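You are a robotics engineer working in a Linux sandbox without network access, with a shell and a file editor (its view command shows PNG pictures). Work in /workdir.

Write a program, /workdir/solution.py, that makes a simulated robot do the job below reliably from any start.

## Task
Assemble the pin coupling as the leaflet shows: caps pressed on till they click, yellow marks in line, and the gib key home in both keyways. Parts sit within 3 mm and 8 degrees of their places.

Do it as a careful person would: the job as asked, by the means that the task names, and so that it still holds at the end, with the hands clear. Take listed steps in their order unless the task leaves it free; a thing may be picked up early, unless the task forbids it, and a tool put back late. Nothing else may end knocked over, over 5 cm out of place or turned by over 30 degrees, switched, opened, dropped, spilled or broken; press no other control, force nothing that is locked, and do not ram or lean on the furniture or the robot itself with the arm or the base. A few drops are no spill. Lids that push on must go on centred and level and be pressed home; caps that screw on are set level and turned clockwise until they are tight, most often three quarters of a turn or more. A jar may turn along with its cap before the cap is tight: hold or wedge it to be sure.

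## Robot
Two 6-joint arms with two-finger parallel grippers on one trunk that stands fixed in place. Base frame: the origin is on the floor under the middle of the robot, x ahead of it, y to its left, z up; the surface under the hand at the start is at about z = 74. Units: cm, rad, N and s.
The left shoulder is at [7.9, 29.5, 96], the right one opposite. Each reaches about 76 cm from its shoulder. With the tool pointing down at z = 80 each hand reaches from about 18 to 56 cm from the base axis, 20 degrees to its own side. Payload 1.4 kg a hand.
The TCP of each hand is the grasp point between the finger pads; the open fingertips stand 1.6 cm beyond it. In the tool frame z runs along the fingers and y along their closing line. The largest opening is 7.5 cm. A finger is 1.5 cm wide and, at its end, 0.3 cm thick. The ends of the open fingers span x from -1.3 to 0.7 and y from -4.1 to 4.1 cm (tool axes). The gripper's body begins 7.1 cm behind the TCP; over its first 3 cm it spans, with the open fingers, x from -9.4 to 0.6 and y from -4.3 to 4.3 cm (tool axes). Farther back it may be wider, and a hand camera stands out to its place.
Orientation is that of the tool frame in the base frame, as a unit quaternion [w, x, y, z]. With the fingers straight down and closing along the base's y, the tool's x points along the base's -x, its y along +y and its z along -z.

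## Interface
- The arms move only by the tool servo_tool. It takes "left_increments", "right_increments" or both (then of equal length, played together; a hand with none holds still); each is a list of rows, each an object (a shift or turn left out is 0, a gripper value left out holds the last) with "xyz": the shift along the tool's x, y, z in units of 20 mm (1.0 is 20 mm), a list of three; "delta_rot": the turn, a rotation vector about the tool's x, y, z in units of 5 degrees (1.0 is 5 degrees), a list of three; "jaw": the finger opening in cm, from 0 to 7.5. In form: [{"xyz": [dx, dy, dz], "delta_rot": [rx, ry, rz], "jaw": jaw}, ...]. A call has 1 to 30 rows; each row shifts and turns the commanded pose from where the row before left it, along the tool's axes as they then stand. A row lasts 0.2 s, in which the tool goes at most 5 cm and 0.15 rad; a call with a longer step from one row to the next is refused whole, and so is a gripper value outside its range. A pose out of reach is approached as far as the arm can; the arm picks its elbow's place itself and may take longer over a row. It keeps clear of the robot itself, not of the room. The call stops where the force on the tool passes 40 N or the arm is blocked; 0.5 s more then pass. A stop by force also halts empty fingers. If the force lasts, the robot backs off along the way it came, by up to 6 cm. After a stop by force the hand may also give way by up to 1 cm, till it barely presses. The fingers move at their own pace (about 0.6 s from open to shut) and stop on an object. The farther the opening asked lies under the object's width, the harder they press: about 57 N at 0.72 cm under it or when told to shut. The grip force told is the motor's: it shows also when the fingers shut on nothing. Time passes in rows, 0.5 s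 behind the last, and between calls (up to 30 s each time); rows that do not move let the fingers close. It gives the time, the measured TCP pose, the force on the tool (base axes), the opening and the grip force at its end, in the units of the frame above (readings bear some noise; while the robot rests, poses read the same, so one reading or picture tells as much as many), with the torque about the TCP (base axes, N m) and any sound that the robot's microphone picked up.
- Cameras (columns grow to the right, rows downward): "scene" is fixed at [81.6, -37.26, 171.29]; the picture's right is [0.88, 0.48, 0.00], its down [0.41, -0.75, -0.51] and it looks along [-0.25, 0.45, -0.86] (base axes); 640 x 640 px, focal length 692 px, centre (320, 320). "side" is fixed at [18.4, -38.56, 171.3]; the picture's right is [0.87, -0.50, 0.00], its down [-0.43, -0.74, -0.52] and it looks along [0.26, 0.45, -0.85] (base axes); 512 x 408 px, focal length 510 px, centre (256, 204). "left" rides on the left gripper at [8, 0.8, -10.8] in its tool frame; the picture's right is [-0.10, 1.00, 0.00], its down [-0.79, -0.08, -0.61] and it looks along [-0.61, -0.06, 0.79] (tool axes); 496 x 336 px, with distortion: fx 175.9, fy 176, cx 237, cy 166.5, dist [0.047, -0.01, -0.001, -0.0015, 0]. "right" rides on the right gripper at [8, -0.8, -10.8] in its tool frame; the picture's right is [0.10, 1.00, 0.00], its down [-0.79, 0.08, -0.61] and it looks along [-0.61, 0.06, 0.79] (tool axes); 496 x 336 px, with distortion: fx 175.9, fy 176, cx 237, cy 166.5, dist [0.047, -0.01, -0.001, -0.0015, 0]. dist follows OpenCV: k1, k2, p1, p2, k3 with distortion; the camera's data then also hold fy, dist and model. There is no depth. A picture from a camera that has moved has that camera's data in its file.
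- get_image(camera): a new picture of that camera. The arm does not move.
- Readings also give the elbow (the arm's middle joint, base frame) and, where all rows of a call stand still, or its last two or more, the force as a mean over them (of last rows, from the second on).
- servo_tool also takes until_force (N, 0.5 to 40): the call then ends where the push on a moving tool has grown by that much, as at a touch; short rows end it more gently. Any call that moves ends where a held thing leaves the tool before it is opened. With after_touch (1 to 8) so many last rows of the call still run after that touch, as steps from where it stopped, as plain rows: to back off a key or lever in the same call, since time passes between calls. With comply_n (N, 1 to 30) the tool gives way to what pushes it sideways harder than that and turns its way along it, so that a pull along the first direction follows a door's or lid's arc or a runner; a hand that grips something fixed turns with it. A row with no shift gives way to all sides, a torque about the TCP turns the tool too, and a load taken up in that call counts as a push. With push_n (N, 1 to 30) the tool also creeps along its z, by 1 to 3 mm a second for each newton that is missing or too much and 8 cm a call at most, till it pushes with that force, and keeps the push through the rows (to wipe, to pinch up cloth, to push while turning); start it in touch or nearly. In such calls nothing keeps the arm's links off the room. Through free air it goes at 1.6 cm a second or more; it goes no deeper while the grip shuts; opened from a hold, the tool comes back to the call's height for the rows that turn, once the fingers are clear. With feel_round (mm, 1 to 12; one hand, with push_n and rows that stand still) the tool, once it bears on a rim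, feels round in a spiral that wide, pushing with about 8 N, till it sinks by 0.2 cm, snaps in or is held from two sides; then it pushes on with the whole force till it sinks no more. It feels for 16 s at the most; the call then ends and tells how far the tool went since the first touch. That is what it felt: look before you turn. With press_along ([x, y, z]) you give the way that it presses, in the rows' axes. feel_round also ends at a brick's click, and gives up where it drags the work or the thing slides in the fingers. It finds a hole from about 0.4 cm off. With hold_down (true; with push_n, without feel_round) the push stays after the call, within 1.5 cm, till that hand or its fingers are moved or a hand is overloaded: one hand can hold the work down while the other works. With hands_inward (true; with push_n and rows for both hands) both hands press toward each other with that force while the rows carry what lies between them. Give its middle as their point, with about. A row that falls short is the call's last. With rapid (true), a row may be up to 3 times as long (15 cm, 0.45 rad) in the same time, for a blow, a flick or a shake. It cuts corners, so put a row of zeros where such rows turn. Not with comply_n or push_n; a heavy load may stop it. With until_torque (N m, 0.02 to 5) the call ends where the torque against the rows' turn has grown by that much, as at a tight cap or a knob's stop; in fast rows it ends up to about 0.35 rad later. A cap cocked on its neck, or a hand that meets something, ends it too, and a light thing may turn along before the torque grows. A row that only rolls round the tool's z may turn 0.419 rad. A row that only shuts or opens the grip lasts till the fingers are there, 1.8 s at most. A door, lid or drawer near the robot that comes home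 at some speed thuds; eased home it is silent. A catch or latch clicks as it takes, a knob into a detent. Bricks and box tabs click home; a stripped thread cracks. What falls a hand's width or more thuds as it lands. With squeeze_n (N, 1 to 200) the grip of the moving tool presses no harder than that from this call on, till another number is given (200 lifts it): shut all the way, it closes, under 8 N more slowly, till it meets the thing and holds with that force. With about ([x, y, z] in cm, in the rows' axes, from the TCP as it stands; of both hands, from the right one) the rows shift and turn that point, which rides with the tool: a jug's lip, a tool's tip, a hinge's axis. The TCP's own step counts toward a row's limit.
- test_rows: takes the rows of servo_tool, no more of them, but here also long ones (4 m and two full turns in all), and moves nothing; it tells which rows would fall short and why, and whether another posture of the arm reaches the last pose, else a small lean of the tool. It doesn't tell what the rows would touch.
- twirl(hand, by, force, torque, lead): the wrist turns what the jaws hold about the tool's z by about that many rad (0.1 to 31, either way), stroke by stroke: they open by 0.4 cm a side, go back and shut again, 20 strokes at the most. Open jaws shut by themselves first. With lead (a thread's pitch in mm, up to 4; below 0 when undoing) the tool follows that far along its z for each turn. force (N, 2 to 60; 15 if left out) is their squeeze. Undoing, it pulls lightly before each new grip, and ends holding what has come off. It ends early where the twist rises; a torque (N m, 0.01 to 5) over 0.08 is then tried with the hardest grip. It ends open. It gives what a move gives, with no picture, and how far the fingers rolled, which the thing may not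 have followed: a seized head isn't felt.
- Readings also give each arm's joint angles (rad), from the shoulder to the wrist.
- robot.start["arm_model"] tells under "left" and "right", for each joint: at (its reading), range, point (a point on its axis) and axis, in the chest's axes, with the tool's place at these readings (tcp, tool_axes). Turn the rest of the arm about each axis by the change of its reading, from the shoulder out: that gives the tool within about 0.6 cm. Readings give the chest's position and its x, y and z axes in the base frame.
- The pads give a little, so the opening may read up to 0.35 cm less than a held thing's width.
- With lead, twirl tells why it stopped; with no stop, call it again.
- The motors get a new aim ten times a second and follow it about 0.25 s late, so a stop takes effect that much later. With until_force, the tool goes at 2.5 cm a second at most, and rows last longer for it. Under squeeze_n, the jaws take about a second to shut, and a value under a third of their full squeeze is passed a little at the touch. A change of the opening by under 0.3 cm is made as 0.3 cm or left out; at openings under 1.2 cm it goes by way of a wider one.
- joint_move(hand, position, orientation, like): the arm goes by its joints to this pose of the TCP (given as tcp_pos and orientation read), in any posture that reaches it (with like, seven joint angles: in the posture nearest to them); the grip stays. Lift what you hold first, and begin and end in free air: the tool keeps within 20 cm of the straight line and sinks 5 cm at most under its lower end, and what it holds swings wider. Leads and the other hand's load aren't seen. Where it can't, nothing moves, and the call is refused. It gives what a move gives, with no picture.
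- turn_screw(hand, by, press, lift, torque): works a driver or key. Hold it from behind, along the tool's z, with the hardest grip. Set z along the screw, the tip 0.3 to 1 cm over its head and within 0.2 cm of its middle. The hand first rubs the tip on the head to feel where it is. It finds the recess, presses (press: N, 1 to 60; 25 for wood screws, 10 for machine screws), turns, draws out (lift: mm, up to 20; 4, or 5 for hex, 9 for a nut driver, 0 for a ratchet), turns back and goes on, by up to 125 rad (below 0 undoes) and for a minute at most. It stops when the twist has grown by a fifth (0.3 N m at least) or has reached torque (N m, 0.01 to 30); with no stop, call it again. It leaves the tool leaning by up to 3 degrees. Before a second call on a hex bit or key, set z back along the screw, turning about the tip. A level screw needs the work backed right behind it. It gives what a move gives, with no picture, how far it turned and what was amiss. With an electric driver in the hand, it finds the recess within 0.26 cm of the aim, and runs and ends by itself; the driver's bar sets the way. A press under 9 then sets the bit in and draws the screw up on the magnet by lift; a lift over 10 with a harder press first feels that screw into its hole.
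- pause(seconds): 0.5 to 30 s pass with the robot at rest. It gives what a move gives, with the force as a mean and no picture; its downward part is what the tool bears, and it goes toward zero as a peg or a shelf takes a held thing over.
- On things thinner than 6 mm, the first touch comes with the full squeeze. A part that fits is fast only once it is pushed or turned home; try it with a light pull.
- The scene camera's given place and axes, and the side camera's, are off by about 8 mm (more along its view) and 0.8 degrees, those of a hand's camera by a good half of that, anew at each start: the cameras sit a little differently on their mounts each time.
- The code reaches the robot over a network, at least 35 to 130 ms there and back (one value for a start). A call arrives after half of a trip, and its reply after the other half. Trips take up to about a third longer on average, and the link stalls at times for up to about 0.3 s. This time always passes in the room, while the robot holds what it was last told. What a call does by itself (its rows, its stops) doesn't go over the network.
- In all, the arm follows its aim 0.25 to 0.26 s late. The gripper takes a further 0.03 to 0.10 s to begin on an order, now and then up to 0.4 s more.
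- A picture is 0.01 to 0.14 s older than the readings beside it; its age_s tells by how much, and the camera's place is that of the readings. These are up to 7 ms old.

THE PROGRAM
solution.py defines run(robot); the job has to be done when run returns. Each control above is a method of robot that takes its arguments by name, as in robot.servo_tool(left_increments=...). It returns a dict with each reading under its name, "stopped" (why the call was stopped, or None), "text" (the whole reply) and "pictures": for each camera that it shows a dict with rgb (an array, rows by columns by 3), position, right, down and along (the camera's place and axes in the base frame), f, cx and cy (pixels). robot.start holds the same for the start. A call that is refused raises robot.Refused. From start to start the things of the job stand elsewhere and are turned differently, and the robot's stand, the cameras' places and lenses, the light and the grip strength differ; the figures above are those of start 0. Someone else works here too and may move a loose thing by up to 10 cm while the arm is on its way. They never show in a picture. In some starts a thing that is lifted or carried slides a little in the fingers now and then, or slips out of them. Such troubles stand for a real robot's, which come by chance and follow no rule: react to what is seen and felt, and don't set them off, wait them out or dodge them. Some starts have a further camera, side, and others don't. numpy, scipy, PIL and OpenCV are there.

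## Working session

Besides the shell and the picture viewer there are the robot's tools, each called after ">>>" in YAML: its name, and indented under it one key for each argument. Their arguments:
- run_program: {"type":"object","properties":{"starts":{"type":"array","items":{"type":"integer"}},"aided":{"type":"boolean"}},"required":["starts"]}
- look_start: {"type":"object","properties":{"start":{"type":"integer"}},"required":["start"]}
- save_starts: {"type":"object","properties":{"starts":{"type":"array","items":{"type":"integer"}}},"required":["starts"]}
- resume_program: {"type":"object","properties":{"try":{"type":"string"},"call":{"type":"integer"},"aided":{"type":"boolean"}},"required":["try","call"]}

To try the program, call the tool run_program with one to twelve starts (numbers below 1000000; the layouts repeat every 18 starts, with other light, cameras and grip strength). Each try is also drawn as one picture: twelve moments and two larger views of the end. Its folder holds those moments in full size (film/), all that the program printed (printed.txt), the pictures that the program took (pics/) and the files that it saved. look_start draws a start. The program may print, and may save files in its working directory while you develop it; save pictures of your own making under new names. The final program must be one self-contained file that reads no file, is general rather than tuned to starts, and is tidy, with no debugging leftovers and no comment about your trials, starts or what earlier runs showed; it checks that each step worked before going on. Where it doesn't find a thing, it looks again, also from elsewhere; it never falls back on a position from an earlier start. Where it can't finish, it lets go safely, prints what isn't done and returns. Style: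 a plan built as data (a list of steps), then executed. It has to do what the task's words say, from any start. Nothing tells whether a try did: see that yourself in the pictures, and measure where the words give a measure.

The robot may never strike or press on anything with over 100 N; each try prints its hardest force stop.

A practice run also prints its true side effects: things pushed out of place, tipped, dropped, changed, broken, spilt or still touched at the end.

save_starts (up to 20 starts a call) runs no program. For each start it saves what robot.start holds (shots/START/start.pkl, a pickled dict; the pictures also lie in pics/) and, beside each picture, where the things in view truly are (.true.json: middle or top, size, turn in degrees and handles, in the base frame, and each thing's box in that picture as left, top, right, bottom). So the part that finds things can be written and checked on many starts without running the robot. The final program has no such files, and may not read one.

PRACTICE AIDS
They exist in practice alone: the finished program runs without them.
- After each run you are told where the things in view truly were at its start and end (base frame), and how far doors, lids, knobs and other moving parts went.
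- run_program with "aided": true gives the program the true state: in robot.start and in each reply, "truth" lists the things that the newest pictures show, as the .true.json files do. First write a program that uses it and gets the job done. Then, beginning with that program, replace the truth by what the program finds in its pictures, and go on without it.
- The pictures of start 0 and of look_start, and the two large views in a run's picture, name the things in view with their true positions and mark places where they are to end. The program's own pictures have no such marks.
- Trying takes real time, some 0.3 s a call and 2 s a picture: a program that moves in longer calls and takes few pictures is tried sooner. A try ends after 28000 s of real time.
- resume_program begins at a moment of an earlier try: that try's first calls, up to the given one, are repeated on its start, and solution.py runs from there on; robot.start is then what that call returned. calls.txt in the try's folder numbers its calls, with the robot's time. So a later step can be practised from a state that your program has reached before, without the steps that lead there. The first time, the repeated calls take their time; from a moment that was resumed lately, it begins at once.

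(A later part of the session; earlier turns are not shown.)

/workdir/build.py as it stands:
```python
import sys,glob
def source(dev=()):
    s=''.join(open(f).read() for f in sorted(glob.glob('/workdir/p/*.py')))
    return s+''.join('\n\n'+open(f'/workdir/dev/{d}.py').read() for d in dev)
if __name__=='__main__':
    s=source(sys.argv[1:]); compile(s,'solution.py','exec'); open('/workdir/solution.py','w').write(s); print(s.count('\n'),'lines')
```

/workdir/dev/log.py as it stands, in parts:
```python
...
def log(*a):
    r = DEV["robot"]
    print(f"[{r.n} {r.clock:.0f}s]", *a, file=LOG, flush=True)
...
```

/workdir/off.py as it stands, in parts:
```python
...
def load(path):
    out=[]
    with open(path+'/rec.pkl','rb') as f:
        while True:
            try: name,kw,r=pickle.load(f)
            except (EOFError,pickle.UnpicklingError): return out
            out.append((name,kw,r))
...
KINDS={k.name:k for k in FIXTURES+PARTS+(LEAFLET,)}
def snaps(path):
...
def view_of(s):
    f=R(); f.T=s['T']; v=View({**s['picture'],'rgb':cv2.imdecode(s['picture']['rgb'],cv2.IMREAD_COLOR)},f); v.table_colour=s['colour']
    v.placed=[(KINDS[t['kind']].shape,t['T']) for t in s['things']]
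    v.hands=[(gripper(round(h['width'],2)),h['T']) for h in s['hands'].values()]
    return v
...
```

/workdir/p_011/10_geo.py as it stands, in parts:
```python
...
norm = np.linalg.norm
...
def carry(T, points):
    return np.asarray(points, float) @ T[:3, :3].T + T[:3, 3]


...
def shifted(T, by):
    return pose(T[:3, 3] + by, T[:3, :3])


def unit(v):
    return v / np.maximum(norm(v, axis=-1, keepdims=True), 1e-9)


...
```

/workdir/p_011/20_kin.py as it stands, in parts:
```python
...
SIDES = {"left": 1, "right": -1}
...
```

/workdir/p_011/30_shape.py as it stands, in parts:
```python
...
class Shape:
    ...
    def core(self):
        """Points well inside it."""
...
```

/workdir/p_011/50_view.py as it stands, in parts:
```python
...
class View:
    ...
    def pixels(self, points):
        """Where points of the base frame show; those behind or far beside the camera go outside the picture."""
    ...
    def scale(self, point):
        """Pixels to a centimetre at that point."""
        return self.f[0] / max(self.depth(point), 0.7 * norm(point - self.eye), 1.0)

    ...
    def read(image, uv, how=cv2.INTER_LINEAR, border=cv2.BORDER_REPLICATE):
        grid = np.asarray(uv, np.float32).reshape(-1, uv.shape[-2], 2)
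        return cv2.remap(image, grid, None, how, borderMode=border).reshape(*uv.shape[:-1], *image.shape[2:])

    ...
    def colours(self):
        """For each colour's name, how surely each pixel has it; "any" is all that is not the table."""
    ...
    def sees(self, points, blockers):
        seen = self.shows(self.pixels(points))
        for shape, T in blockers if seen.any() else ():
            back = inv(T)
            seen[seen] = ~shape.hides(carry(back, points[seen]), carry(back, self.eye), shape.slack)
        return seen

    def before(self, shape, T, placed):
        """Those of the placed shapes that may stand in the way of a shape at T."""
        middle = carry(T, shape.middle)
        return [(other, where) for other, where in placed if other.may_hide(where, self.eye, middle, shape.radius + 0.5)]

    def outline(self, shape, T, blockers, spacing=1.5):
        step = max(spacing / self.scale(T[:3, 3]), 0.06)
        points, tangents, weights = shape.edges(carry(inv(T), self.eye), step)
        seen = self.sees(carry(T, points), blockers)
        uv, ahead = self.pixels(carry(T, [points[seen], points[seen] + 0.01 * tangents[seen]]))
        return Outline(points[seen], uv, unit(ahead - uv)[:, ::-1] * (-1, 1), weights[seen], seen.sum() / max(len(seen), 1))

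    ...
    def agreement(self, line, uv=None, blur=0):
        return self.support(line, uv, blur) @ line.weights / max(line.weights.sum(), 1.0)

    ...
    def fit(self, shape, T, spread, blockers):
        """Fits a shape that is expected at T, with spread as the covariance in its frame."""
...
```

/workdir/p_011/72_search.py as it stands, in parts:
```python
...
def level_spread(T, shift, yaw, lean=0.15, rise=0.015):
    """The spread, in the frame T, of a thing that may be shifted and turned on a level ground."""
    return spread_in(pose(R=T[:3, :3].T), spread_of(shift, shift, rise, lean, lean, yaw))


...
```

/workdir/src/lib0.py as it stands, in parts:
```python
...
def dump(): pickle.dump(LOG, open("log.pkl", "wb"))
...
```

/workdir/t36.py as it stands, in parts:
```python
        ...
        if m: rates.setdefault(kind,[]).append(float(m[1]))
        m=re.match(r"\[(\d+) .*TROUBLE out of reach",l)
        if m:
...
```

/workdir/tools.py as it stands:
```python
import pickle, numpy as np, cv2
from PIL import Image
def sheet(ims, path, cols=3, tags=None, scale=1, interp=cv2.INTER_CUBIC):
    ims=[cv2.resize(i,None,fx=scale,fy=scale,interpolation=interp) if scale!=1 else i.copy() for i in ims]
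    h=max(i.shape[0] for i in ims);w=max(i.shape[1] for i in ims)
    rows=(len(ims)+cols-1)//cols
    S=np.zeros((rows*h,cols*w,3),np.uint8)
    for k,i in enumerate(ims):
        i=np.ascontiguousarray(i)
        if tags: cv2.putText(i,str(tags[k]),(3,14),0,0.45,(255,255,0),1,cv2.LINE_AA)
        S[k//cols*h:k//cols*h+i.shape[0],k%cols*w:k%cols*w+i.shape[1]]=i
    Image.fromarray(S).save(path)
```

```bash
cd /workdir; cat t53.py; echo ----; cat t49.py; echo ---; cat t10.py; echo ---; cat off.py
```

```text
exec(open('/workdir/off.py').read())
from scipy.optimize import least_squares
D=pickle.load(open('v/moves.pkl','rb'))
def jac(side,q):
    T,p,a=chain(side,q); return np.cross(a,T[:3,3]-p).T*10
def sagr(side,q):
    T,p,a=chain(side,q); return np.r_[0,sag_rates(p,a,T,0),0]
M=[]
for run,ms in D.items():
    ok={'left':0,'right':0}
    for m in ms:
        good=not m['stopped'] and 'push_n' not in m['opts']; s=SIDES[m['n']]; qs=m['qs']
        use=good and ok[m['n']]>1 and not m['jaw'] and 1e-4<abs(qs[-1]-qs[0]).max()<0.08 and min(leeway(qs[0]),leeway(qs[-1]))>0.02; ok[m['n']]=(ok[m['n']]+1)*good
        m.update(run=run,use=use,s=s,J=jac(s,qs[-1]))
        if use:
            m['g0']=sagr(s,qs[0]); m['g1']=sagr(s,qs[-1])
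            def end(q):
                T=chain(s,q)[0]
                for r in m['rows']: T=T@twist(r)
                return angles_of(s,T)-q
            e0=end(qs[0]); m['S']=np.array([(end(qs[0]+0.005*np.eye(6)[j])-e0)/0.005 for j in range(6)]).T
        M.append(m)
U=[m for m in M if m['use']]
def resid(x,cut=0.0):
    f,k=np.radians(x[:6]),np.radians(np.r_[0,x[6:10],0]); st={}; out=[]
    for m in M:
        l0=l=st.get((m['run'],m['s']),np.zeros(6)); qs=m['qs']
        if cut and len(qs)>2: qs=np.vstack([qs[0],(1-cut)*qs[1:-1]+cut*(qs[:-2]+qs[2:])/2,qs[-1]])
        for d in np.diff(qs,axis=0)[-8:]: l=np.clip(l+d,-f,f)
        if m['use']:
            E=m['S']@(l0-k*m['g0'])+k*(m['g1']-m['g0'])+l0-l
            out.append(m['got']-m['qs'][-1]-E)
        st[m['run'],m['s']]=l
    return np.array(out)
J=np.array([m['J'] for m in U]); cart=lambda e:np.einsum('nij,nj->ni',J,e)
def show(t,e): print(t,'joint',np.degrees(e.std(0)),'cart',cart(e).std(0),'mean',cart(e).mean(0),'pct',np.percentile(norm(cart(e),axis=1),[50,75,90,99]))
if __name__=='__main__':
  show('none',resid(np.zeros(10)))
  for cut in (0,0.6):
    r=least_squares(lambda x:(lambda e:np.r_[cart(e).ravel(),2*np.degrees(e).ravel()])(resid(x,cut)),np.r_[[.2]*6,[.3]*4],loss='soft_l1',diff_step=0.03,max_nfev=8)
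    print(r.x); show(cut,resid(r.x,cut))
----
"joint-space response of the arm to commands"
exec(open('/workdir/off.py').read())
import glob,os
def qof(r,n):
    w,x,y,z=r[n+'_orientation']; T=pose(r[n+'_tcp_pos'],Rotation.from_quat([x,y,z,w]).as_matrix()); return T,angles_of(SIDES[n],T)
def table(p):
    rec=load(p); out=[]; prev=rec[0][2]
    for i,(name,kw,r) in enumerate(rec):
        if name!='servo_tool' or 'refused' in r: continue
        for n in SIDES:
            if n+'_increments' in kw:
                T,q0=qof(prev,n); qs=[q0]
                for row in kw[n+'_increments']:
                    T=T@twist(np.r_[np.array(row.get('xyz',[0,0,0]))*2,np.radians(np.array(row.get('delta_rot',[0,0,0]))*5)]); qs.append(angles_of(SIDES[n],T))
                out.append(dict(rows=np.array([np.r_[np.array(row.get('xyz',[0,0,0]))*2,np.radians(np.array(row.get('delta_rot',[0,0,0]))*5)] for row in kw[n+'_increments']]),width=prev[n+'_grip_width'],ff=prev[n+'_finger_force'],i=i,n=n,qs=np.array(qs),got=qof(r,n)[1],stopped=bool(r['stopped']),opts={k:v for k,v in kw.items() if 'incr' not in k},text=r['text'],jaw=any('jaw' in x for x in kw[n+'_increments']),w0=np.r_[prev[n+'_ft_force'],prev[n+'_ft_torque']],w1=np.r_[r[n+'_ft_force'],r[n+'_ft_torque']],clock=r['clock']))
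        prev=r
    return out
if __name__=='__main__':
    pickle.dump({p[-2:]:table(p) for p in sorted(glob.glob('runs/011_start*'))},open('v/moves.pkl','wb'))
---
"blind dry run: planning and travel only"
exec(open('/workdir/t9.py').read().split("if __name__")[0])
import traceback,pickle
OFFLINE=True
V='-v' in sys.argv
class Dummy:
    class seen_t(dict):
        def __contains__(s,k): return True
        def __missing__(s,k): return Fit(k.T,k.T,0,0,1,0,False)
    def __init__(s): s.seen=Dummy.seen_t(); s.eye=np.zeros(3)
def dry(i):
    S=scene_of(i); rob=Fake(S.robot.start); S.robot=rob; rob.n=0; rob.clock=0; rob.pics=0
    st=rob.servo_tool; W=Worker.__new__(Worker); W.scene=S; W.motion=Motion(rob,S); W.lookout=Lookout(S,W.motion); rob.least=9
    def servo(**kw):
        n=[k for k in SIDES if k+'_increments' in kw][0]; h=S.hands[n]; assert 0<len(kw[n+'_increments'])<=30
        r=st(**kw); rob.n+=1; rob.clock=r['clock']; r['text']=''; r['stopped']=None; rob.last=r
        if r[n+'_grip_width']==0: r[n+'_grip_width']=rob.r[n+'_grip_width']=rob.hold.width
        if 'push_n' in kw: r['heard']='snap'
        rob.least=min(rob.least,balls_gap(S.hands['left'].balls(),S.hands['right'].balls()))
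        return r
    rob.servo_tool=servo
    def look(*a,**k): rob.pics+=1; return Dummy()
    S.look=look; Search.worth=lambda s,t:(2,1); Search.joint_merit=lambda *a,**k:0; Lookout.survey=lambda s,swing=0:None
    def grasp(t,stance): rob.hold=stance.grip.hold; Worker.grasp(W,t,stance)
    W.grasp=grasp
    def lower(hand,T,force,**k): return Motion.lower(W.motion,hand,shifted(T,Z) if hand.held else T,force,**k)
    W.motion.lower=lower
    W.lookout.find_keyway=lambda t:len(list(islice(W.lookout.circle(carry(t.T,(0,0,5.5))),3)))==3 or print('few views')
    DEV['robot']=rob
    base=S.all(BASE)[0]; done={'lower half':base}; t0=time.time(); bad=[]
    for step in PLAN:
        try: carry_out(W,step,done)
        except GiveUp as e:
            bad.append(f'{step.name}: {e}')
            for h in S.hands.values():
                if h.held: S.forget(h.held); h.held=None
            t=S.add(step.kind,pose(step.at),spread_of(.1,.1,.1,1,1,1),done[step.on]); t.state='seated'; done[step.name]=t
    W.stand_down()
    print(i,'cpu',round(time.time()-t0),'sim',round(rob.clock),'calls',rob.n,'pics',rob.pics,'apart',round(rob.least,1),bad,flush=True)
DEV={}
if V: exec(open('/workdir/dev/log.py').read())
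for i in sys.argv[1:]:
    if i[0]!='-': dry(int(i))
---
import sys,pickle,json,time
sys.path.insert(0,'/workdir')
from build import source
from tools import sheet
exec(compile(source(),'solution.py','exec'))
open('/workdir/v/solution.py','w').write(source())
np.set_printoptions(precision=2,suppress=True,linewidth=200)
def draw(view,placed,S=2,box=None,flip=False,blockers=None,colour=(0,255,0)):
    im=(255*(view.rgb/255.)**0.7).astype(np.uint8)
    x0,y0,x1,y1=box or (0,0,*view.size)
    x0,y0=max(int(x0),0),max(int(y0),0)
    im=np.ascontiguousarray(im[y0:int(y1),x0:int(x1)])
    if S>20: S=S/max(im.shape[:2])
    im=cv2.resize(im,None,fx=S,fy=S,interpolation=cv2.INTER_CUBIC)
    for sh,T in placed:
        if not(sh.rims or sh.lines): continue
        l=view.outline(sh,T,view.before(sh,T,[x for x in (blockers or placed) if x[0] is not sh or not np.allclose(x[1],T)]),max(1.0,5/S))
        for u in l.uv: cv2.circle(im,tuple((((u-[x0,y0]+0.5)*S-0.5)*16).astype(int).tolist()),10,colour,-1,cv2.LINE_AA,4)
    return im[::-1,::-1] if flip else im
def around(view,p,r):
    u=view.pixels(np.array(p,float)); k=view.scale(np.array(p,float))*r
    return (u[0]-k,u[1]-k,u[0]+k,u[1]+k)
class R: pass
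NAMES={'drive pin':PIN,'brass pin washer':WASHER,'rubber buffer':BUFFER,'keywayed shaft':SHAFT,'gib key':KEY,'centring piece':CENTRING,'upper coupling half':UPPER}
def truth_of(i):
    out=[]
    for c in ('scene','side','left','right'):
        try: T=json.load(open(f'/workdir/shots/{i}/pics/000_{c}.true.json'))['things']
        except FileNotFoundError: continue
        for t in T:
            if not any(o['name']==t['name'] and o['centre']==t['centre'] for o in out): out.append(t)
    return out
def report(S,truth):
    txt=[];worst=0
    pairs=[(min(S.all(NAMES.get(t['name'],CAP)),key=lambda x:norm(x.middle-t['centre'])).middle,t['centre']) for t in truth if S.all(NAMES.get(t['name'],CAP))]
    pairs=np.array([p for p in pairs if norm(p[0]-p[1])<3]); M=np.eye(4)
    if len(pairs)>2:
        for _ in range(3):
            a,b=pairs[:,0,:2],pairs[:,1,:2]; w=1/(0.1+norm(carry(M,pairs[:,0])[:,:2]-b,axis=1)**2); ca,cb=w@a/w.sum(),w@b/w.sum()
            an=math.atan2(w@((a-ca)[:,0]*(b-cb)[:,1]-(a-ca)[:,1]*(b-cb)[:,0]),w@((a-ca)*(b-cb)).sum(1))
            M=pose(np.r_[cb,0])@pose(R=turn(an*Z))@pose(-np.r_[ca,0])
    truth=[{**t,'centre':carry(inv(M),t['centre']).round(2),'yaw':t['yaw']-deg(azimuth(M[:3,0]))} for t in truth]
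    for t in truth:
        k=NAMES.get(t['name'],CAP); c=[x for x in S.all(k)]
        if not c: txt.append(f"no {k.name}"); continue
        x=min(c,key=lambda x:norm(x.middle-t['centre'])); d=norm(x.middle-t['centre']); tilt=deg(angle_between(x.T[:3,2],Z))
        if d>1.2: txt.append(f"miss {k.name} {t['centre']} tilt {t['tilt']}"); continue
        worst=max(worst,d)
        if abs(tilt-t['tilt'])>8 and not(k.two_way and abs(180-tilt-t['tilt'])<8): txt.append(f"tilt {k.name} {tilt:.0f} vs {t['tilt']}")
        if k in(UPPER,KEY) or (k is SHAFT and x.turn_known):
            e=deg(wrap(azimuth(x.T[:3,1])-rad(t['yaw'])))
            if abs(e)>4: txt.append(f"yaw {k.name} {e:.0f}")
    lack={k.name:k.count-len(S.all(k)) for k in FIXTURES+PARTS+(LEAFLET,) if len(S.all(k))!=k.count}
    return f"worst {worst:.2f} lack {lack} {txt} low {[(t.kind.name,round(float(t.merit),2)) for t in S.things if t.merit<1.3]}"
def load(path):
    out=[]
    with open(path+'/rec.pkl','rb') as f:
        while True:
            try: name,kw,r=pickle.load(f)
            except (EOFError,pickle.UnpicklingError): return out
            out.append((name,kw,r))
def unpack(r):
    r=dict(r)
    if r.get('pictures'): r['pictures']={c:{**p,'rgb':cv2.imdecode(p['rgb'],cv2.IMREAD_COLOR)} for c,p in r['pictures'].items()}
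    return r
class Fake:
    "kinematic stand-in: rows are followed exactly; pictures are the start's"
    class Refused(Exception): pass
    def __init__(s,start):
        s.start=start; s.r={k:v for k,v in start.items() if k!='pictures'}; s.T={}
        for n in SIDES:
            w,x,y,z=start[n+'_orientation']; s.T[n]=pose(start[n+'_tcp_pos'],Rotation.from_quat([x,y,z,w]).as_matrix())
    def get_image(s,camera): return {'pictures':{camera:s.start['pictures'][camera]}}
    def servo_tool(s,**kw):
        for n in SIDES:
            for row in kw.get(n+'_increments',[]):
                d=np.r_[np.array(row.get('xyz',[0,0,0]))*2,np.radians(np.array(row.get('delta_rot',[0,0,0]))*5)]
                assert norm(d[:3])<5 and norm(d[3:])<.15,d
                s.T[n]=s.T[n]@twist(d); s.r['clock']+=.2
                if 'jaw' in row: s.r[n+'_grip_width']=row['jaw']
            x,y,z,w=Rotation.from_matrix(s.T[n][:3,:3]).as_quat(); s.r[n+'_orientation']=[w,x,y,z]; s.r[n+'_tcp_pos']=s.T[n][:3,3].tolist()
        s.r['clock']+=.5
        return dict(s.r)
KINDS={k.name:k for k in FIXTURES+PARTS+(LEAFLET,)}
def snaps(path):
    import os
    if os.path.exists(path+'/snap.pkl'): return pickle.load(open(path+'/snap.pkl','rb'))
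    rec,out=load(path),[]
    with open(path+'/meta.pkl','rb') as f:
        while True:
            try: s=pickle.load(f)
            except (EOFError,pickle.UnpicklingError): return out
            r=rec[s['n']][2]; out.append({**s,'picture':r['pictures'][s['camera']],'truth':r.get('truth')})
def view_of(s):
    f=R(); f.T=s['T']; v=View({**s['picture'],'rgb':cv2.imdecode(s['picture']['rgb'],cv2.IMREAD_COLOR)},f); v.table_colour=s['colour']
    v.placed=[(KINDS[t['kind']].shape,t['T']) for t in s['things']]
    v.hands=[(gripper(round(h['width'],2)),h['T']) for h in s['hands'].values()]
    return v
def crop(s,p=None,r=3,S=320,outline=True):
    v=view_of(s)
    if p is None: p=[carry(t['T'],KINDS[t['kind']].shape.middle) for t in s['things'] if t['wanted']][-1]
    return draw(v,v.placed+v.hands if outline else [],S,around(v,p,r),flip=s['camera'] in SIDES)
```

```bash
cd /workdir; grep -n "class Shape" -A22 p/30_shape.py | head -50; cat t35.py; cat lg.py tr.py
```

```text
71:class Shape:
72-    """Solids that hide what is behind them, and the edges that they show in a picture."""
73-
74-    def __init__(self, *solids, slack=-0.04):
75-        self.solids, self.slack = list(solids), slack
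76-        self.rims, self.walls, self.lines = [], [], []
77-
78-    def drum(self, r, z0, z1, bevel=(0, 0), at=(0, 0), holes=(), notch=0):
79-        """Adds a cylinder. bevel gives the chamfers of its two rims, notch the half width of a gap toward +y."""
80-        self.solids.append(Drum(r, z0, z1, at, holes))
81-        self.walls.append((r, z0 + bevel[0], z1 - bevel[1], at, notch))
82-        self.rims += [(r, z1, at, 1, 1, bevel[1], notch), (r, z0, at, 1, -1, bevel[0], notch)]
83-        return self
84-
85-    def mouth(self, r, z, at=(0, 0), up=1, bevel=0.05, notch=0):
86-        self.rims.append((r, z, at, -1, up, bevel, notch))
87-        return self
88-
89-    def path(self, *points):
90-        self.lines += [(np.array(a, float), np.array(b, float)) for a, b in zip(points, points[1:])]
91-        return self
92-
93-    def box(self, xs, ys, zs):
"the pictures at which a confirm failed"
exec(open('/workdir/off.py').read())
import re,glob,os
ims=[];tags=[]
for p in sys.argv[1:]:
    if not os.path.exists(p+'/snap.pkl'): continue
    L=open(p+'/log.txt').read().split('\n'); ss=None
    for i,l in enumerate(L):
        m=re.match(r"\[(\d+) .*forget (.*) \[(.*)\]",l)
        if m and any("isn't where" in x or 'missed' in x for x in L[i+1:i+8]) and not 'forget' in L[i-1]:
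            ss=ss or snaps(p); n=int(m[1]); pos=np.array(m[3].split(),float)
            s=[s for s in ss if s['n']<=n and s['camera'] in SIDES][-1]
            t=min(s['things'],key=lambda t:norm(t['T'][:3,3]-pos)); k=KINDS[t['kind']]; c=carry(t['T'],k.shape.middle)
            if pos[2]<73 or norm(pos[:2]-[28,0])<1: continue
            if not view_of(s).shows(view_of(s).pixels(c)): continue
            tr=min(s['truth'],key=lambda x:norm(c-x['centre']))
            ims.append(crop(s,c,4.5,260)); tags.append(f"{p[-2:]}:{n} {k.name[:4]} {t['fit'] and round(t['fit'][1],2)} {tr['name'][:8]} {norm(c-tr['centre']):.1f}")
sheet(ims,'v/a.png',6,tags)
import sys,re
def lines(p):
    for l in open(p if p.endswith('.txt') else p+'/log.txt'):
        l=l.rstrip()
        l=re.sub(r"'(left|right)_mean force': \[[^]]*\],? ?|'stops so far': ('[^']*'|\d+),? ?|'stopped in row[^:]*: (\"[^\"]*\"|'[^']*'),? ?|; the commanded pose is now the measured one|np.float64| \[\] ","",l)
        if re.search(r"STOP \{[^}]*\} None F \[[^]]*\] ?\{\}",l) and 'push_n' not in l: continue
        l=re.sub(r" sig \[[^]]*\]","",l); l=re.sub(r"^\[(\d+) \d+s\]",r"[\1 ",l); l=re.sub(r"'press_along': \[[^]]*\],? ?","",l); l=l.replace("stopped in row","row").replace("'until_force'","uf").replace("{}","")
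        l=re.sub(r" +"," ",l).replace("[ ","[").replace(" ]","]")
        yield l
if __name__=='__main__':
    a,b=(int(sys.argv[2]),int(sys.argv[3])) if len(sys.argv)>3 else (0,1e9); pat=sys.argv[4] if len(sys.argv)>4 else ''
    n=0;last=None
    for l in lines(sys.argv[1]):
        m=re.match(r"\[(\d+) ",l); n=int(m[1]) if m else n
        if a<=n<=b and re.search(pat,l): print(l[:230])
"tr.py RUN kind a b : truth of things near calls"
exec(open('/workdir/off.py').read())
rec=load('runs/'+sys.argv[1]); a,b=int(sys.argv[3]),int(sys.argv[4]); last=None
for n,(name,kw,r) in enumerate(rec):
    if a<=n<=b and r.get('truth'):
        t=r['truth']; t=t['things'] if isinstance(t,dict) else t
        s=[(x['centre'],x['tilt'],x['yaw']) for x in t if sys.argv[2] in x['name']]
        if s and s!=last: print(n,kw.get('camera',''),*s); last=s
```

```bash
cd /workdir; for r in 54 55 57 58 59 60 61 62 64 66 68 69; do echo "== $r: $(grep -c STEP runs/011_start$r/log.txt) $(grep FAILED runs/011_start$r/log.txt | cut -c1-70 | tr '\n' ';')"; grep TROUBLE runs/011_start$r/log.txt | sed 's/.*TROUBLE//' | sort | uniq -c | tr '\n' ';' | tr -s ' '; echo; done
```

```text
== 54: 16 [323 334s] FAILED washer 2 the washer could not be put in;[595 595s] FAILED buffer 2 the buffer could not be put in;[896 904s] FAILED gib key the gib key could not be put in;
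 12 no place for the gib key; 11 no place for the washer; 3 no room to put the washer in as it is held; 1 the right hand can't reach that far;
== 55: 9 [220 312s] FAILED pin 2 the pin could not be put in;[539 664s] FAILED gib key the gib key could not be put in;
 11 no place for the gib key; 1 no room to put the gib key in as it is held; 12 the pin isn't where it was; 1 the right hand can't reach that far;
== 57: 20 [652 858s] FAILED washer 4 the washer could not be put in;[1001 1166s] FAILED buffer 4 the buffer could not be put in;
 1 no room to put the pin in as it is held; 2 the fingers missed the pin; 2 the fingers missed the washer; 4 the gib key isn't where it was; 1 the pin isn't where it was; 12 the washer isn't where it was;
== 58: 17 [205 248s] FAILED pin 4 no pin can be found or reached;
 1 no room to put the washer in as it is held; 1 the washer isn't where it was;
== 59: 17 [263 335s] FAILED pin 4 no pin can be found or reached;
 1 the pin isn't where it was;
== 60: 14 [411 500s] FAILED washer 1 no washer can be found or reached;[651 742s] FAILED buffer 1 the buffer could not be put in;[1112 1257s] FAILED gib key no gib key can be found or reached;
 1 the fingers missed the pin; 2 the gib key isn't where it was; 1 the pin doesn't go in; 2 the pin isn't where it was; 1 the right hand can't reach that far;
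== 61: 17 [154 199s] FAILED pin 4 the pin could not be put in;[663 766s] FAILED gib key the gib key could not be put in;
 11 no place for the gib key; 1 no room to put the gib key in as it is held; 1 no room to put the washer in as it is held; 14 no way for the right hand; 2 the fingers missed the gib key;
== 62: 20 [305 362s] FAILED washer 4 the washer could not be put in;[656 691s] FAILED buffer 4 the buffer could not be put in;[981 1090s] FAILED gib key no gib key can be found or reached;
 13 no place for the washer; 1 no room to put the washer in as it is held; 1 the buffer isn't where it was; 1 the shaft isn't where it was; 1 the washer isn't where it was;
== 64: 20 [395 446s] FAILED washer 4 the washer could not be put in;[1311 1391s] FAILED gib key the gib key could not be put in;
 9 no place for the gib key; 13 no place for the washer; 3 no room to put the gib key in as it is held; 1 no room to put the washer in as it is held; 1 the cap hasn't stayed in its place; 1 the fingers missed the centring piece; 1 the pin isn't where it was; 1 the right hand can't reach that far; 2 the washer isn't where it was;
== 66: 20 [915 908s] FAILED gib key the gib key could not be put in;
 12 no place for the gib key; 1 no room to put the centring piece in as it is held; 2 the pin isn't where it was; 1 the right hand can't reach that far;
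== 68: 20 
 1 the buffer isn't where it was; 1 the shaft hasn't stayed in its place; 1 the shaft isn't where it was; 1 the washer doesn't go in;
== 69: 18 [989 1070s] FAILED cap 2 no cap can be found or reached;
 1 the buffer hasn't stayed in its place; 2 the cap hasn't stayed in its place; 1 the cap isn't where it was; 2 the fingers missed the pin; 1 the pin isn't where it was; 1 the shaft isn't where it was; 1 the upper half isn't where it was;
```

```bash
cd /workdir; ls runs/011_start*/snap.pkl | wc -l; sed -i 's/            ims.append(crop(s,c,4.5,260));/            if sum(x.startswith(p[-2:]) and k.name[:4] in x for x in tags)>1: continue\n            ims.append(crop(s,c,4.5,260));/' t35.py; python3 t35.py runs/011_start{55,57,58,59,60,61,62,64,66,68,69}
```

```text
12
```

View /workdir/v/a.png

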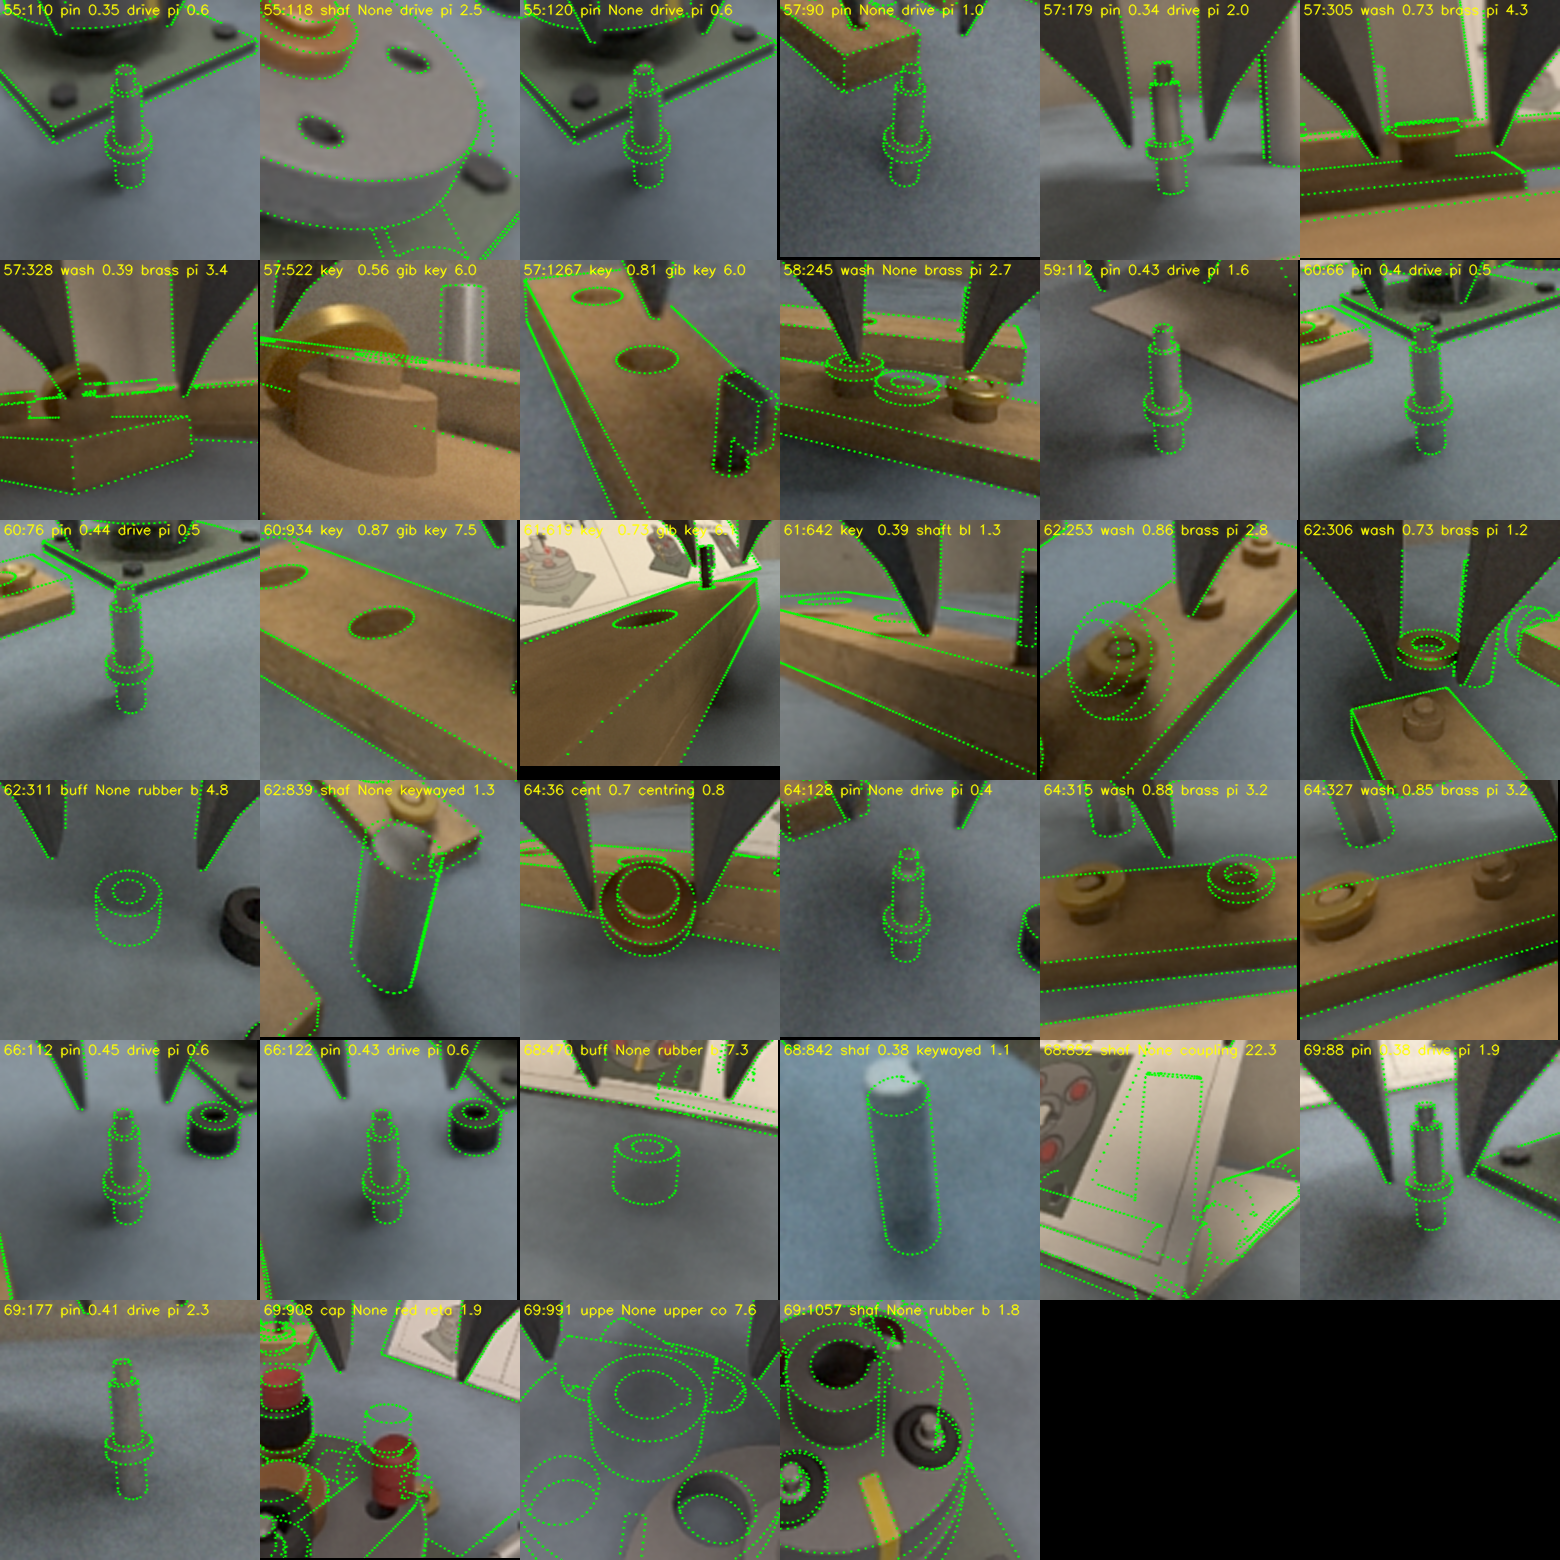

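```bash
cd /workdir; cat > t55.py <<'E'
"confirm pictures of loose parts: cues when present, and when the hypothesis is 4 cm aside"
exec(open('/workdir/off.py').read())
import re,glob,os
def cues(v,k,T,placed,doubt):
    sh=k.shape; bl=v.before(sh,T,placed)
    f=v.fit(sh,T,doubt,bl)
    if not f: return None
    T=f.seen; line=v.outline(sh,T,bl,2.0); core=carry(T,sh.core); core=v.pixels(core[v.sees(core,bl)])
    if len(core)<15: return None
    r,g,b=np.moveaxis(np.log(cv2.GaussianBlur(v.rgb,(0,0),0.8)*(110/v.table_colour)+8),-1,0); hue=(2*r-g-b).astype(np.float32)
    hull=cv2.convexHull(v.pixels(carry(T,sh.corners)).astype(np.float32))[:,0]
    rim=np.vstack([hull+s*(np.roll(hull,1,0)-hull) for s in (.17,.5,.83)]); out=np.tile(unit(hull-np.roll(hull,1,0))[:,::-1]*(1,-1),(3,1))
    return f.rate,v.agreement(line,blur=.6),v.read(v.colours['any'],core).mean(),v.read(v.colours[k.colour],core).mean(),np.median(v.read(hue,core)),np.median(v.read(hue,rim+4*out)),v.scale(T[:3,3])
if __name__=='__main__':
  out=[]
  for p in sorted(glob.glob('runs/011_start*')):
    ss=snaps(p); ns={int(m[1]) for m in re.finditer(r"\[(\d+) \d+s\] +(confirm|forget)",open(p+'/log.txt').read())}; cnt=0
    for s in ss:
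        if s['n'] in ns and s['camera'] in SIDES:
            w=[t for t in s['things'] if t['wanted'] and t['state']=='loose' and t['kind'] in('pin','shaft')]
            if not w: continue
            tip=s['hands'][s['camera']]['T'][:3,3]; t=min(w,key=lambda t:norm(t['T'][:3,3]-tip)); k=KINDS[t['kind']]
            if norm(t['T'][:3,3]-tip)>16 or t['T'][2,3]>75.5: continue
            v=view_of(s); pl=[x for x in v.placed if not np.allclose(x[1],t['T'])]+v.hands; d=level_spread(t['T'],.5,2,0,.06)
            a=cues(v,k,t['T'],pl,d); side=s['T'][:3,0]*(1,1,0)
            b=[cues(v,k,shifted(t['T'],x*side),pl,d) for x in (-3.5,3.5)]
            out.append((p[-2:],s['n'],k.name,a,[x for x in b if x]))
  pickle.dump(out,open('v/cues.pkl','wb'))
  for k in ('pin','shaft'):
    for run in sorted({o[0] for o in out}):
        A=np.array([o[3] for o in out if o[0]==run and o[2]==k and o[3]])
        if len(A): print(k,run,len(A),'min',A.min(0)[:5],'med',np.median(A,0))
    B=np.array([x for o in out if o[2]==k for x in o[4]]); print('absent',len(B),*[np.percentile(B,q,axis=0)[:5] for q in (50,75,90,97)])
E
python3 t55.py
```

```text
pin 54 8 min [0.45 0.44 0.34 0.34 0.11] med [ 0.5   0.49  0.68  0.68  0.16 -0.03  9.73]
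pin 55 18 min [0.28 0.28 0.16 0.16 0.02] med [ 0.34  0.33  0.21  0.21  0.09 -0.03 10.31]
pin 57 15 min [0.33 0.32 0.52 0.52 0.14] med [ 0.44  0.42  0.98  0.98  0.28 -0.   10.8 ]
pin 58 14 min [0.16 0.18 0.46 0.23 0.1 ] med [ 0.47  0.45  0.84  0.84  0.18  0.31 11.66]
pin 59 9 min [0.38 0.37 0.51 0.51 0.14] med [ 0.47  0.47  0.75  0.75  0.19  0.02 11.77]
pin 60 15 min [0.4  0.39 0.17 0.17 0.07] med [ 0.46  0.45  0.71  0.71  0.2   0.02 11.15]
pin 61 8 min [0.49 0.48 0.81 0.81 0.18] med [ 0.51  0.51  0.98  0.98  0.29  0.01 10.72]
pin 62 8 min [0.28 0.31 0.95 0.72 0.21] med [ 0.51  0.49  0.98  0.97  0.25 -0.02 10.35]
pin 64 9 min [0.33 0.33 0.58 0.58 0.16] med [ 0.44  0.44  0.8   0.8   0.19 -0.01 10.19]
pin 66 11 min [0.35 0.35 0.35 0.35 0.11] med [ 0.43  0.44  0.95  0.95  0.22 -0.01  9.75]
pin 68 8 min [0.43 0.42 0.43 0.43 0.12] med [ 0.5   0.49  0.64  0.64  0.16 -0.02 10.11]
pin 69 15 min [0.34 0.34 0.53 0.53 0.14] med [ 0.41  0.42  0.96  0.88  0.23  0.02 10.6 ]
absent 274 [0.03 0.04 0.01 0.   0.01] [0.08 0.09 0.31 0.12 0.08] [0.17 0.17 0.77 0.31 0.51] [0.23 0.23 0.99 0.66 1.29]
shaft 54 5 min [0.63 0.62 0.26 0.26 0.06] med [ 0.67  0.68  0.49  0.49  0.14 -0.03  9.62]
shaft 55 2 min [0.81 0.85 0.63 0.63 0.16] med [ 0.82  0.86  0.76  0.76  0.19  0.01 11.38]
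shaft 57 7 min [0.47 0.46 0.41 0.41 0.11] med [ 0.6   0.6   0.8   0.8   0.18  0.03 10.21]
shaft 58 2 min [0.68 0.69 0.88 0.88 0.27] med [ 0.69  0.7   0.89  0.89  0.28  0.42 13.05]
shaft 59 5 min [0.43 0.45 0.35 0.35 0.11] med [0.57 0.57 0.74 0.74 0.17 0.01 9.92]
shaft 60 6 min [0.51 0.53 0.7  0.7  0.16] med [0.6  0.61 0.93 0.93 0.24 0.03 9.66]
shaft 61 7 min [0.54 0.53 0.71 0.71 0.16] med [ 0.58  0.58  0.74  0.74  0.17  0.   10.14]
shaft 62 8 min [0.41 0.43 0.34 0.34 0.11] med [0.56 0.55 0.83 0.81 0.25 0.17 9.16]
shaft 64 8 min [0.6  0.61 0.91 0.91 0.23] med [0.7  0.72 0.99 0.99 0.28 0.07 8.47]
shaft 66 3 min [0.71 0.75 0.58 0.36 0.16] med [0.75 0.78 0.95 0.95 0.22 0.   9.17]
shaft 68 9 min [0.48 0.51 0.11 0.11 0.03] med [ 0.59  0.61  0.34  0.34  0.1  -0.01  9.65]
shaft 69 15 min [0.1  0.11 0.05 0.05 0.04] med [ 0.54  0.55  0.9   0.9   0.35  0.31 10.02]
absent 159 [0.21 0.21 0.02 0.01 0.02] [0.26 0.27 0.17 0.08 0.05] [0.34 0.36 0.56 0.24 0.34] [0.44 0.46 0.97 0.85 0.66]
```

```bash
cd /workdir; sed -i 's/np.median(v.read(hue,rim+4\*out))/np.percentile(v.read(hue,rim+4*out),35)/' t55.py; python3 t55.py >/dev/null; python3 - <<'E'
import pickle,numpy as np
np.set_printoptions(precision=2,suppress=True,linewidth=200)
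out=pickle.load(open('/workdir/v/cues.pkl','rb'))
ramp=lambda x,a,b:np.clip((x-a)/(b-a),0,1)
for k in('pin','shaft'):
    A=np.array([o[3] for o in out if o[2]==k and o[3]]); B=np.array([x for o in out if o[2]==k for x in o[4]]); B=B[B[:,4]<0.3]
    for n,M,q in(('present',A,[1,5,15,50]),('absent',B,[50,75,90,97])):
        old=ramp(M[:,2],.1,.7)*ramp(M[:,3],.05,.35); loc=ramp(M[:,4]-np.maximum(M[:,5],-.04),.04,.13)
        print(k,n,len(M),'hue',np.percentile(M[:,4],q),'contrast',np.percentile(M[:,4]-M[:,5],q),'old',np.percentile(M[:,1]+old,q),'new',np.percentile(M[:,1]+np.maximum(old,loc),q),'soft',np.percentile(M[:,1]+np.maximum(old,ramp(M[:,4],.04,.13)),q))
E
```

```text
pin present 138 hue [0.04 0.08 0.11 0.19] contrast [-0.6   0.04  0.13  0.2 ] old [0.36 0.42 0.86 1.4 ] new [0.84 1.14 1.31 1.44] soft [0.57 0.76 1.18 1.44]
pin absent 228 hue [-0.    0.02  0.08  0.23] contrast [0.   0.02 0.07 0.27] old [0.04 0.08 0.24 0.47] new [0.04 0.1  0.38 1.14] soft [0.04 0.11 0.45 1.14]
shaft present 77 hue [0.04 0.08 0.13 0.22] contrast [-0.22  0.01  0.09  0.19] old [0.47 0.81 1.22 1.56] new [0.51 1.16 1.44 1.6 ] soft [0.57 0.97 1.38 1.6 ]
shaft absent 142 hue [0.01 0.04 0.07 0.09] contrast [-0.    0.02  0.04  0.07] old [0.22 0.29 0.42 0.58] new [0.23 0.31 0.45 0.64] soft [0.25 0.34 0.52 0.81]
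```

```bash
cd /workdir; grep -H "left the fingers" runs/*/log.txt | sed 's/log.txt//' ; ls runs | tr '\n' ' '; cat t29.py
```

```text
runs/010_start39/:[157 193s]    TROUBLE the buffer left the fingers
runs/010_start39/:[286 301s]    TROUBLE the shaft left the fingers
runs/010_start43/:[38 59s]    TROUBLE the centring piece left the fingers
runs/010_start50/:[40 56s]    TROUBLE the centring piece left the fingers
002_start1 003_start0 004_start0 005_start0 005_start13 005_start16 005_start6 006_start16 007_start19 007_start22 007_start23 007_start24 007_start26 007_start28 007_start30 007_start31 007_start33 008_start0 008_start13 008_start16 008_start17 008_start2 008_start9 009_start0 009_start2 009_start9 010_start13 010_start16 010_start17 010_start2 010_start36 010_start39 010_start41 010_start43 010_start47 010_start50 010_start51 010_start9 011_start54 011_start55 011_start57 011_start58 011_start59 011_start60 011_start61 011_start62 011_start64 011_start66 011_start68 011_start69 "events in truth: new resting poses of things, with the nearest hand's distance since the last sighting"
exec(open('/workdir/off.py').read())
import glob,re
for p in sys.argv[1:]:
    rec=load(p); known=[]; print(p); tcp=[]
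    for n,(name,kw,r) in enumerate(rec):
        if 'left_tcp_pos' in r: tcp=[np.array(r[h+'_tcp_pos']) for h in SIDES]
        for t in r.get('truth') or []:
            c=np.array(t['centre'])
            if any(k==t['name'] and norm(c-x)<.6 for k,x in known): continue
            if min(norm(c-x) for x in tcp)<5.5 and n>1: continue
            known.append((t['name'],c))
            if n>24 and t['foot_top_z'][0]<77.5 and ('cap' not in t['name'] or t['tilt']>5): print('   ',n,t['name'],t['centre'],'tilt',t['tilt'])
```

```bash
cd /workdir; python3 lg.py runs/010_start39 148 185 'PICK|picked|PUT|TROUBLE|SEARCH|STOP|forget' | cut -c1-200; python3 tr.py 010_start39 buffer 150 175 | cut -c1-220 | tail -4;  python3 lg.py runs/010_start39 275 300 'PICK|picked|PUT|TROUBLE|STOP|forget' | cut -c1-200; python3 tr.py 010_start39 keywayed 280 300 | cut -c1-200; for r in 43 50; do python3 lg.py runs/010_start$r 25 60 'PICK|picked|PUT|TROUBLE|STOP|forget' | cut -c1-200; python3 tr.py 010_start$r centring 30 56| cut -c1-200; done
```

```text
[153 STOP None F [-2.1 -0.4 0.7]
[156 picked w 1.94 F 15.9 grip err mm/deg [1.18 -0.03 1.5 0.01 0.45 -0.16]
[156 PUT buffer [54.31 -9.97 80.11] 2.3
[157 STOP row 8 (right hand): the held thing left the tool F [1.3 0.5 0.6]
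[157 forget buffer [54.16 -10.87 85.34]
[157 TROUBLE the buffer left the fingers
[157 PICK buffer [34.64 -26.22 74.01] right tilt 15 head 15 open 3.6 cost 0.2
[166 STOP None F [-0.5 -0.3 -0.3]
[169 picked w 1.92 F 16.3 grip err mm/deg [-0.24 -0.01 -0.53 -0.02 1.42 0.03]
[169 PUT buffer [54.3 -9.97 80.11] 2.3
[179 STOP row 15 (right hand): force F [4.5 2.6 3.3]
[182 STOP None F [-0.3 0.6 0.]
167  ([34.2, -25.2, 75.2], 0, -138.0) ([54.7, -42.9, 74.8], 0, -160.0) ([66.2, -11.6, 74.8], 0, -16.0) ([33.3, -38.9, 74.8], 0, 68.0)
168  ([34.2, -25.3, 77.3], 0, -138.0) ([54.7, -42.9, 74.8], 0, -160.0) ([66.2, -11.6, 74.8], 0, -16.0) ([33.3, -38.9, 74.8], 0, 68.0)
170  ([53.4, -8.2, 84.6], 1, -124.0) ([54.7, -42.9, 74.8], 0, -160.0) ([66.2, -11.6, 74.8], 0, -16.0) ([33.3, -38.9, 74.8], 0, 68.0)
173  ([53.6, -8.6, 84.2], 1, -125.0) ([54.7, -42.9, 74.8], 0, -160.0) ([66.2, -11.6, 74.8], 0, -16.0) ([33.3, -38.9, 74.8], 0, 68.0)
[282 STOP None F [0.5 -0.2 1.4]
[285 picked w 1.82 F 56.7 grip err mm/deg [0.32 0.21 -1.01 -0.03 0.11 1.]
[285 PUT shaft [28. -8. 74.] 0.0
[286 STOP row 4 (left hand): the held thing left the tool F [3.9 -0.9 1.]
[286 forget shaft [68.36 16.87 84.02]
[286 TROUBLE the shaft left the fingers
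[286 PICK shaft [45.26 -18.4 75.66] right tilt 52 head 2 open 3.4 cost 2.4
[287 TROUBLE no way for the right hand
[287 PICK shaft [45.26 -18.4 75.66] right tilt 52 head 2 open 3.4 cost 2.4
[287 TROUBLE no way for the right hand
[287 PICK shaft [45.26 -18.4 75.66] right tilt 52 head 2 open 3.4 cost 2.4
[287 TROUBLE no way for the right hand
[287 PICK shaft [45.26 -18.4 75.66] right tilt 52 head 2 open 3.4 cost 2.4
[287 TROUBLE no way for the right hand
[287 TROUBLE no shaft could be put in
[288 STOP None F [-2.4 2.6 -0.6]{'left hand out of reach, approached as far as the arm can': 'row 14 (row 14: the arm would meet the other arm; short by 1.7 cm and 0.035 rad)'}
[291 TROUBLE no way for the left hand
280  ([69.3, 15.5, 77.1], 0, 87.0)
282  ([69.3, 15.5, 77.1], 0, 88.0)
283  ([69.2, 15.5, 77.1], 0, 88.0)
284  ([68.6, 15.6, 77.1], 0, 90.0)
286  ([68.8, 15.9, 77.1], 0, 80.0)
[25 PICK centring piece [66.24 23.21 73.98] left tilt 33 head 0 open 4.6 cost 0.5
[34 STOP None F [3.7 -0.7 2.3]
[37 picked w 3.07 F 54.0 grip err mm/deg [0.15 -0.05 -0.17 0.1 0.28 -0.11]
[37 PUT centring piece [49.78 -12.18 78.58] 0.6
[38 STOP row 5 (left hand): the held thing left the tool F [-0.2 -0.1 0.9]
[38 forget centring piece [64.48 14.68 83.82]
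[38 TROUBLE the centring piece left the fingers
30  ([66.5, 24.7, 75.1], 0, 24.0)
35  ([66.3, 24.7, 75.3], 0, 24.0)
36  ([66.0, 24.8, 77.0], 1, 24.0)
38  ([65.7, 25.5, 75.1], 0, 28.0)
[36 STOP None F [2.8 -0.3 1.]
[39 picked w 3.06 F 54.1 grip err mm/deg [0.12 0.05 -0.53 0.03 0.34 -0.24]
[39 PUT centring piece [51.79 -5.08 78.55] 0.6
[40 STOP row 4 (left hand): the held thing left the tool F [1.9 -0.4 0.2]
[40 forget centring piece [66.8 2.51 82.86]
[40 TROUBLE the centring piece left the fingers
30 left ([67.3, 2.6, 75.1], 0, 57.0)
37  ([67.2, 2.6, 75.1], 0, 57.0)
38  ([67.1, 2.7, 76.8], 1, 57.0)
40  ([67.8, 4.1, 75.4], 43, 56.0)
```

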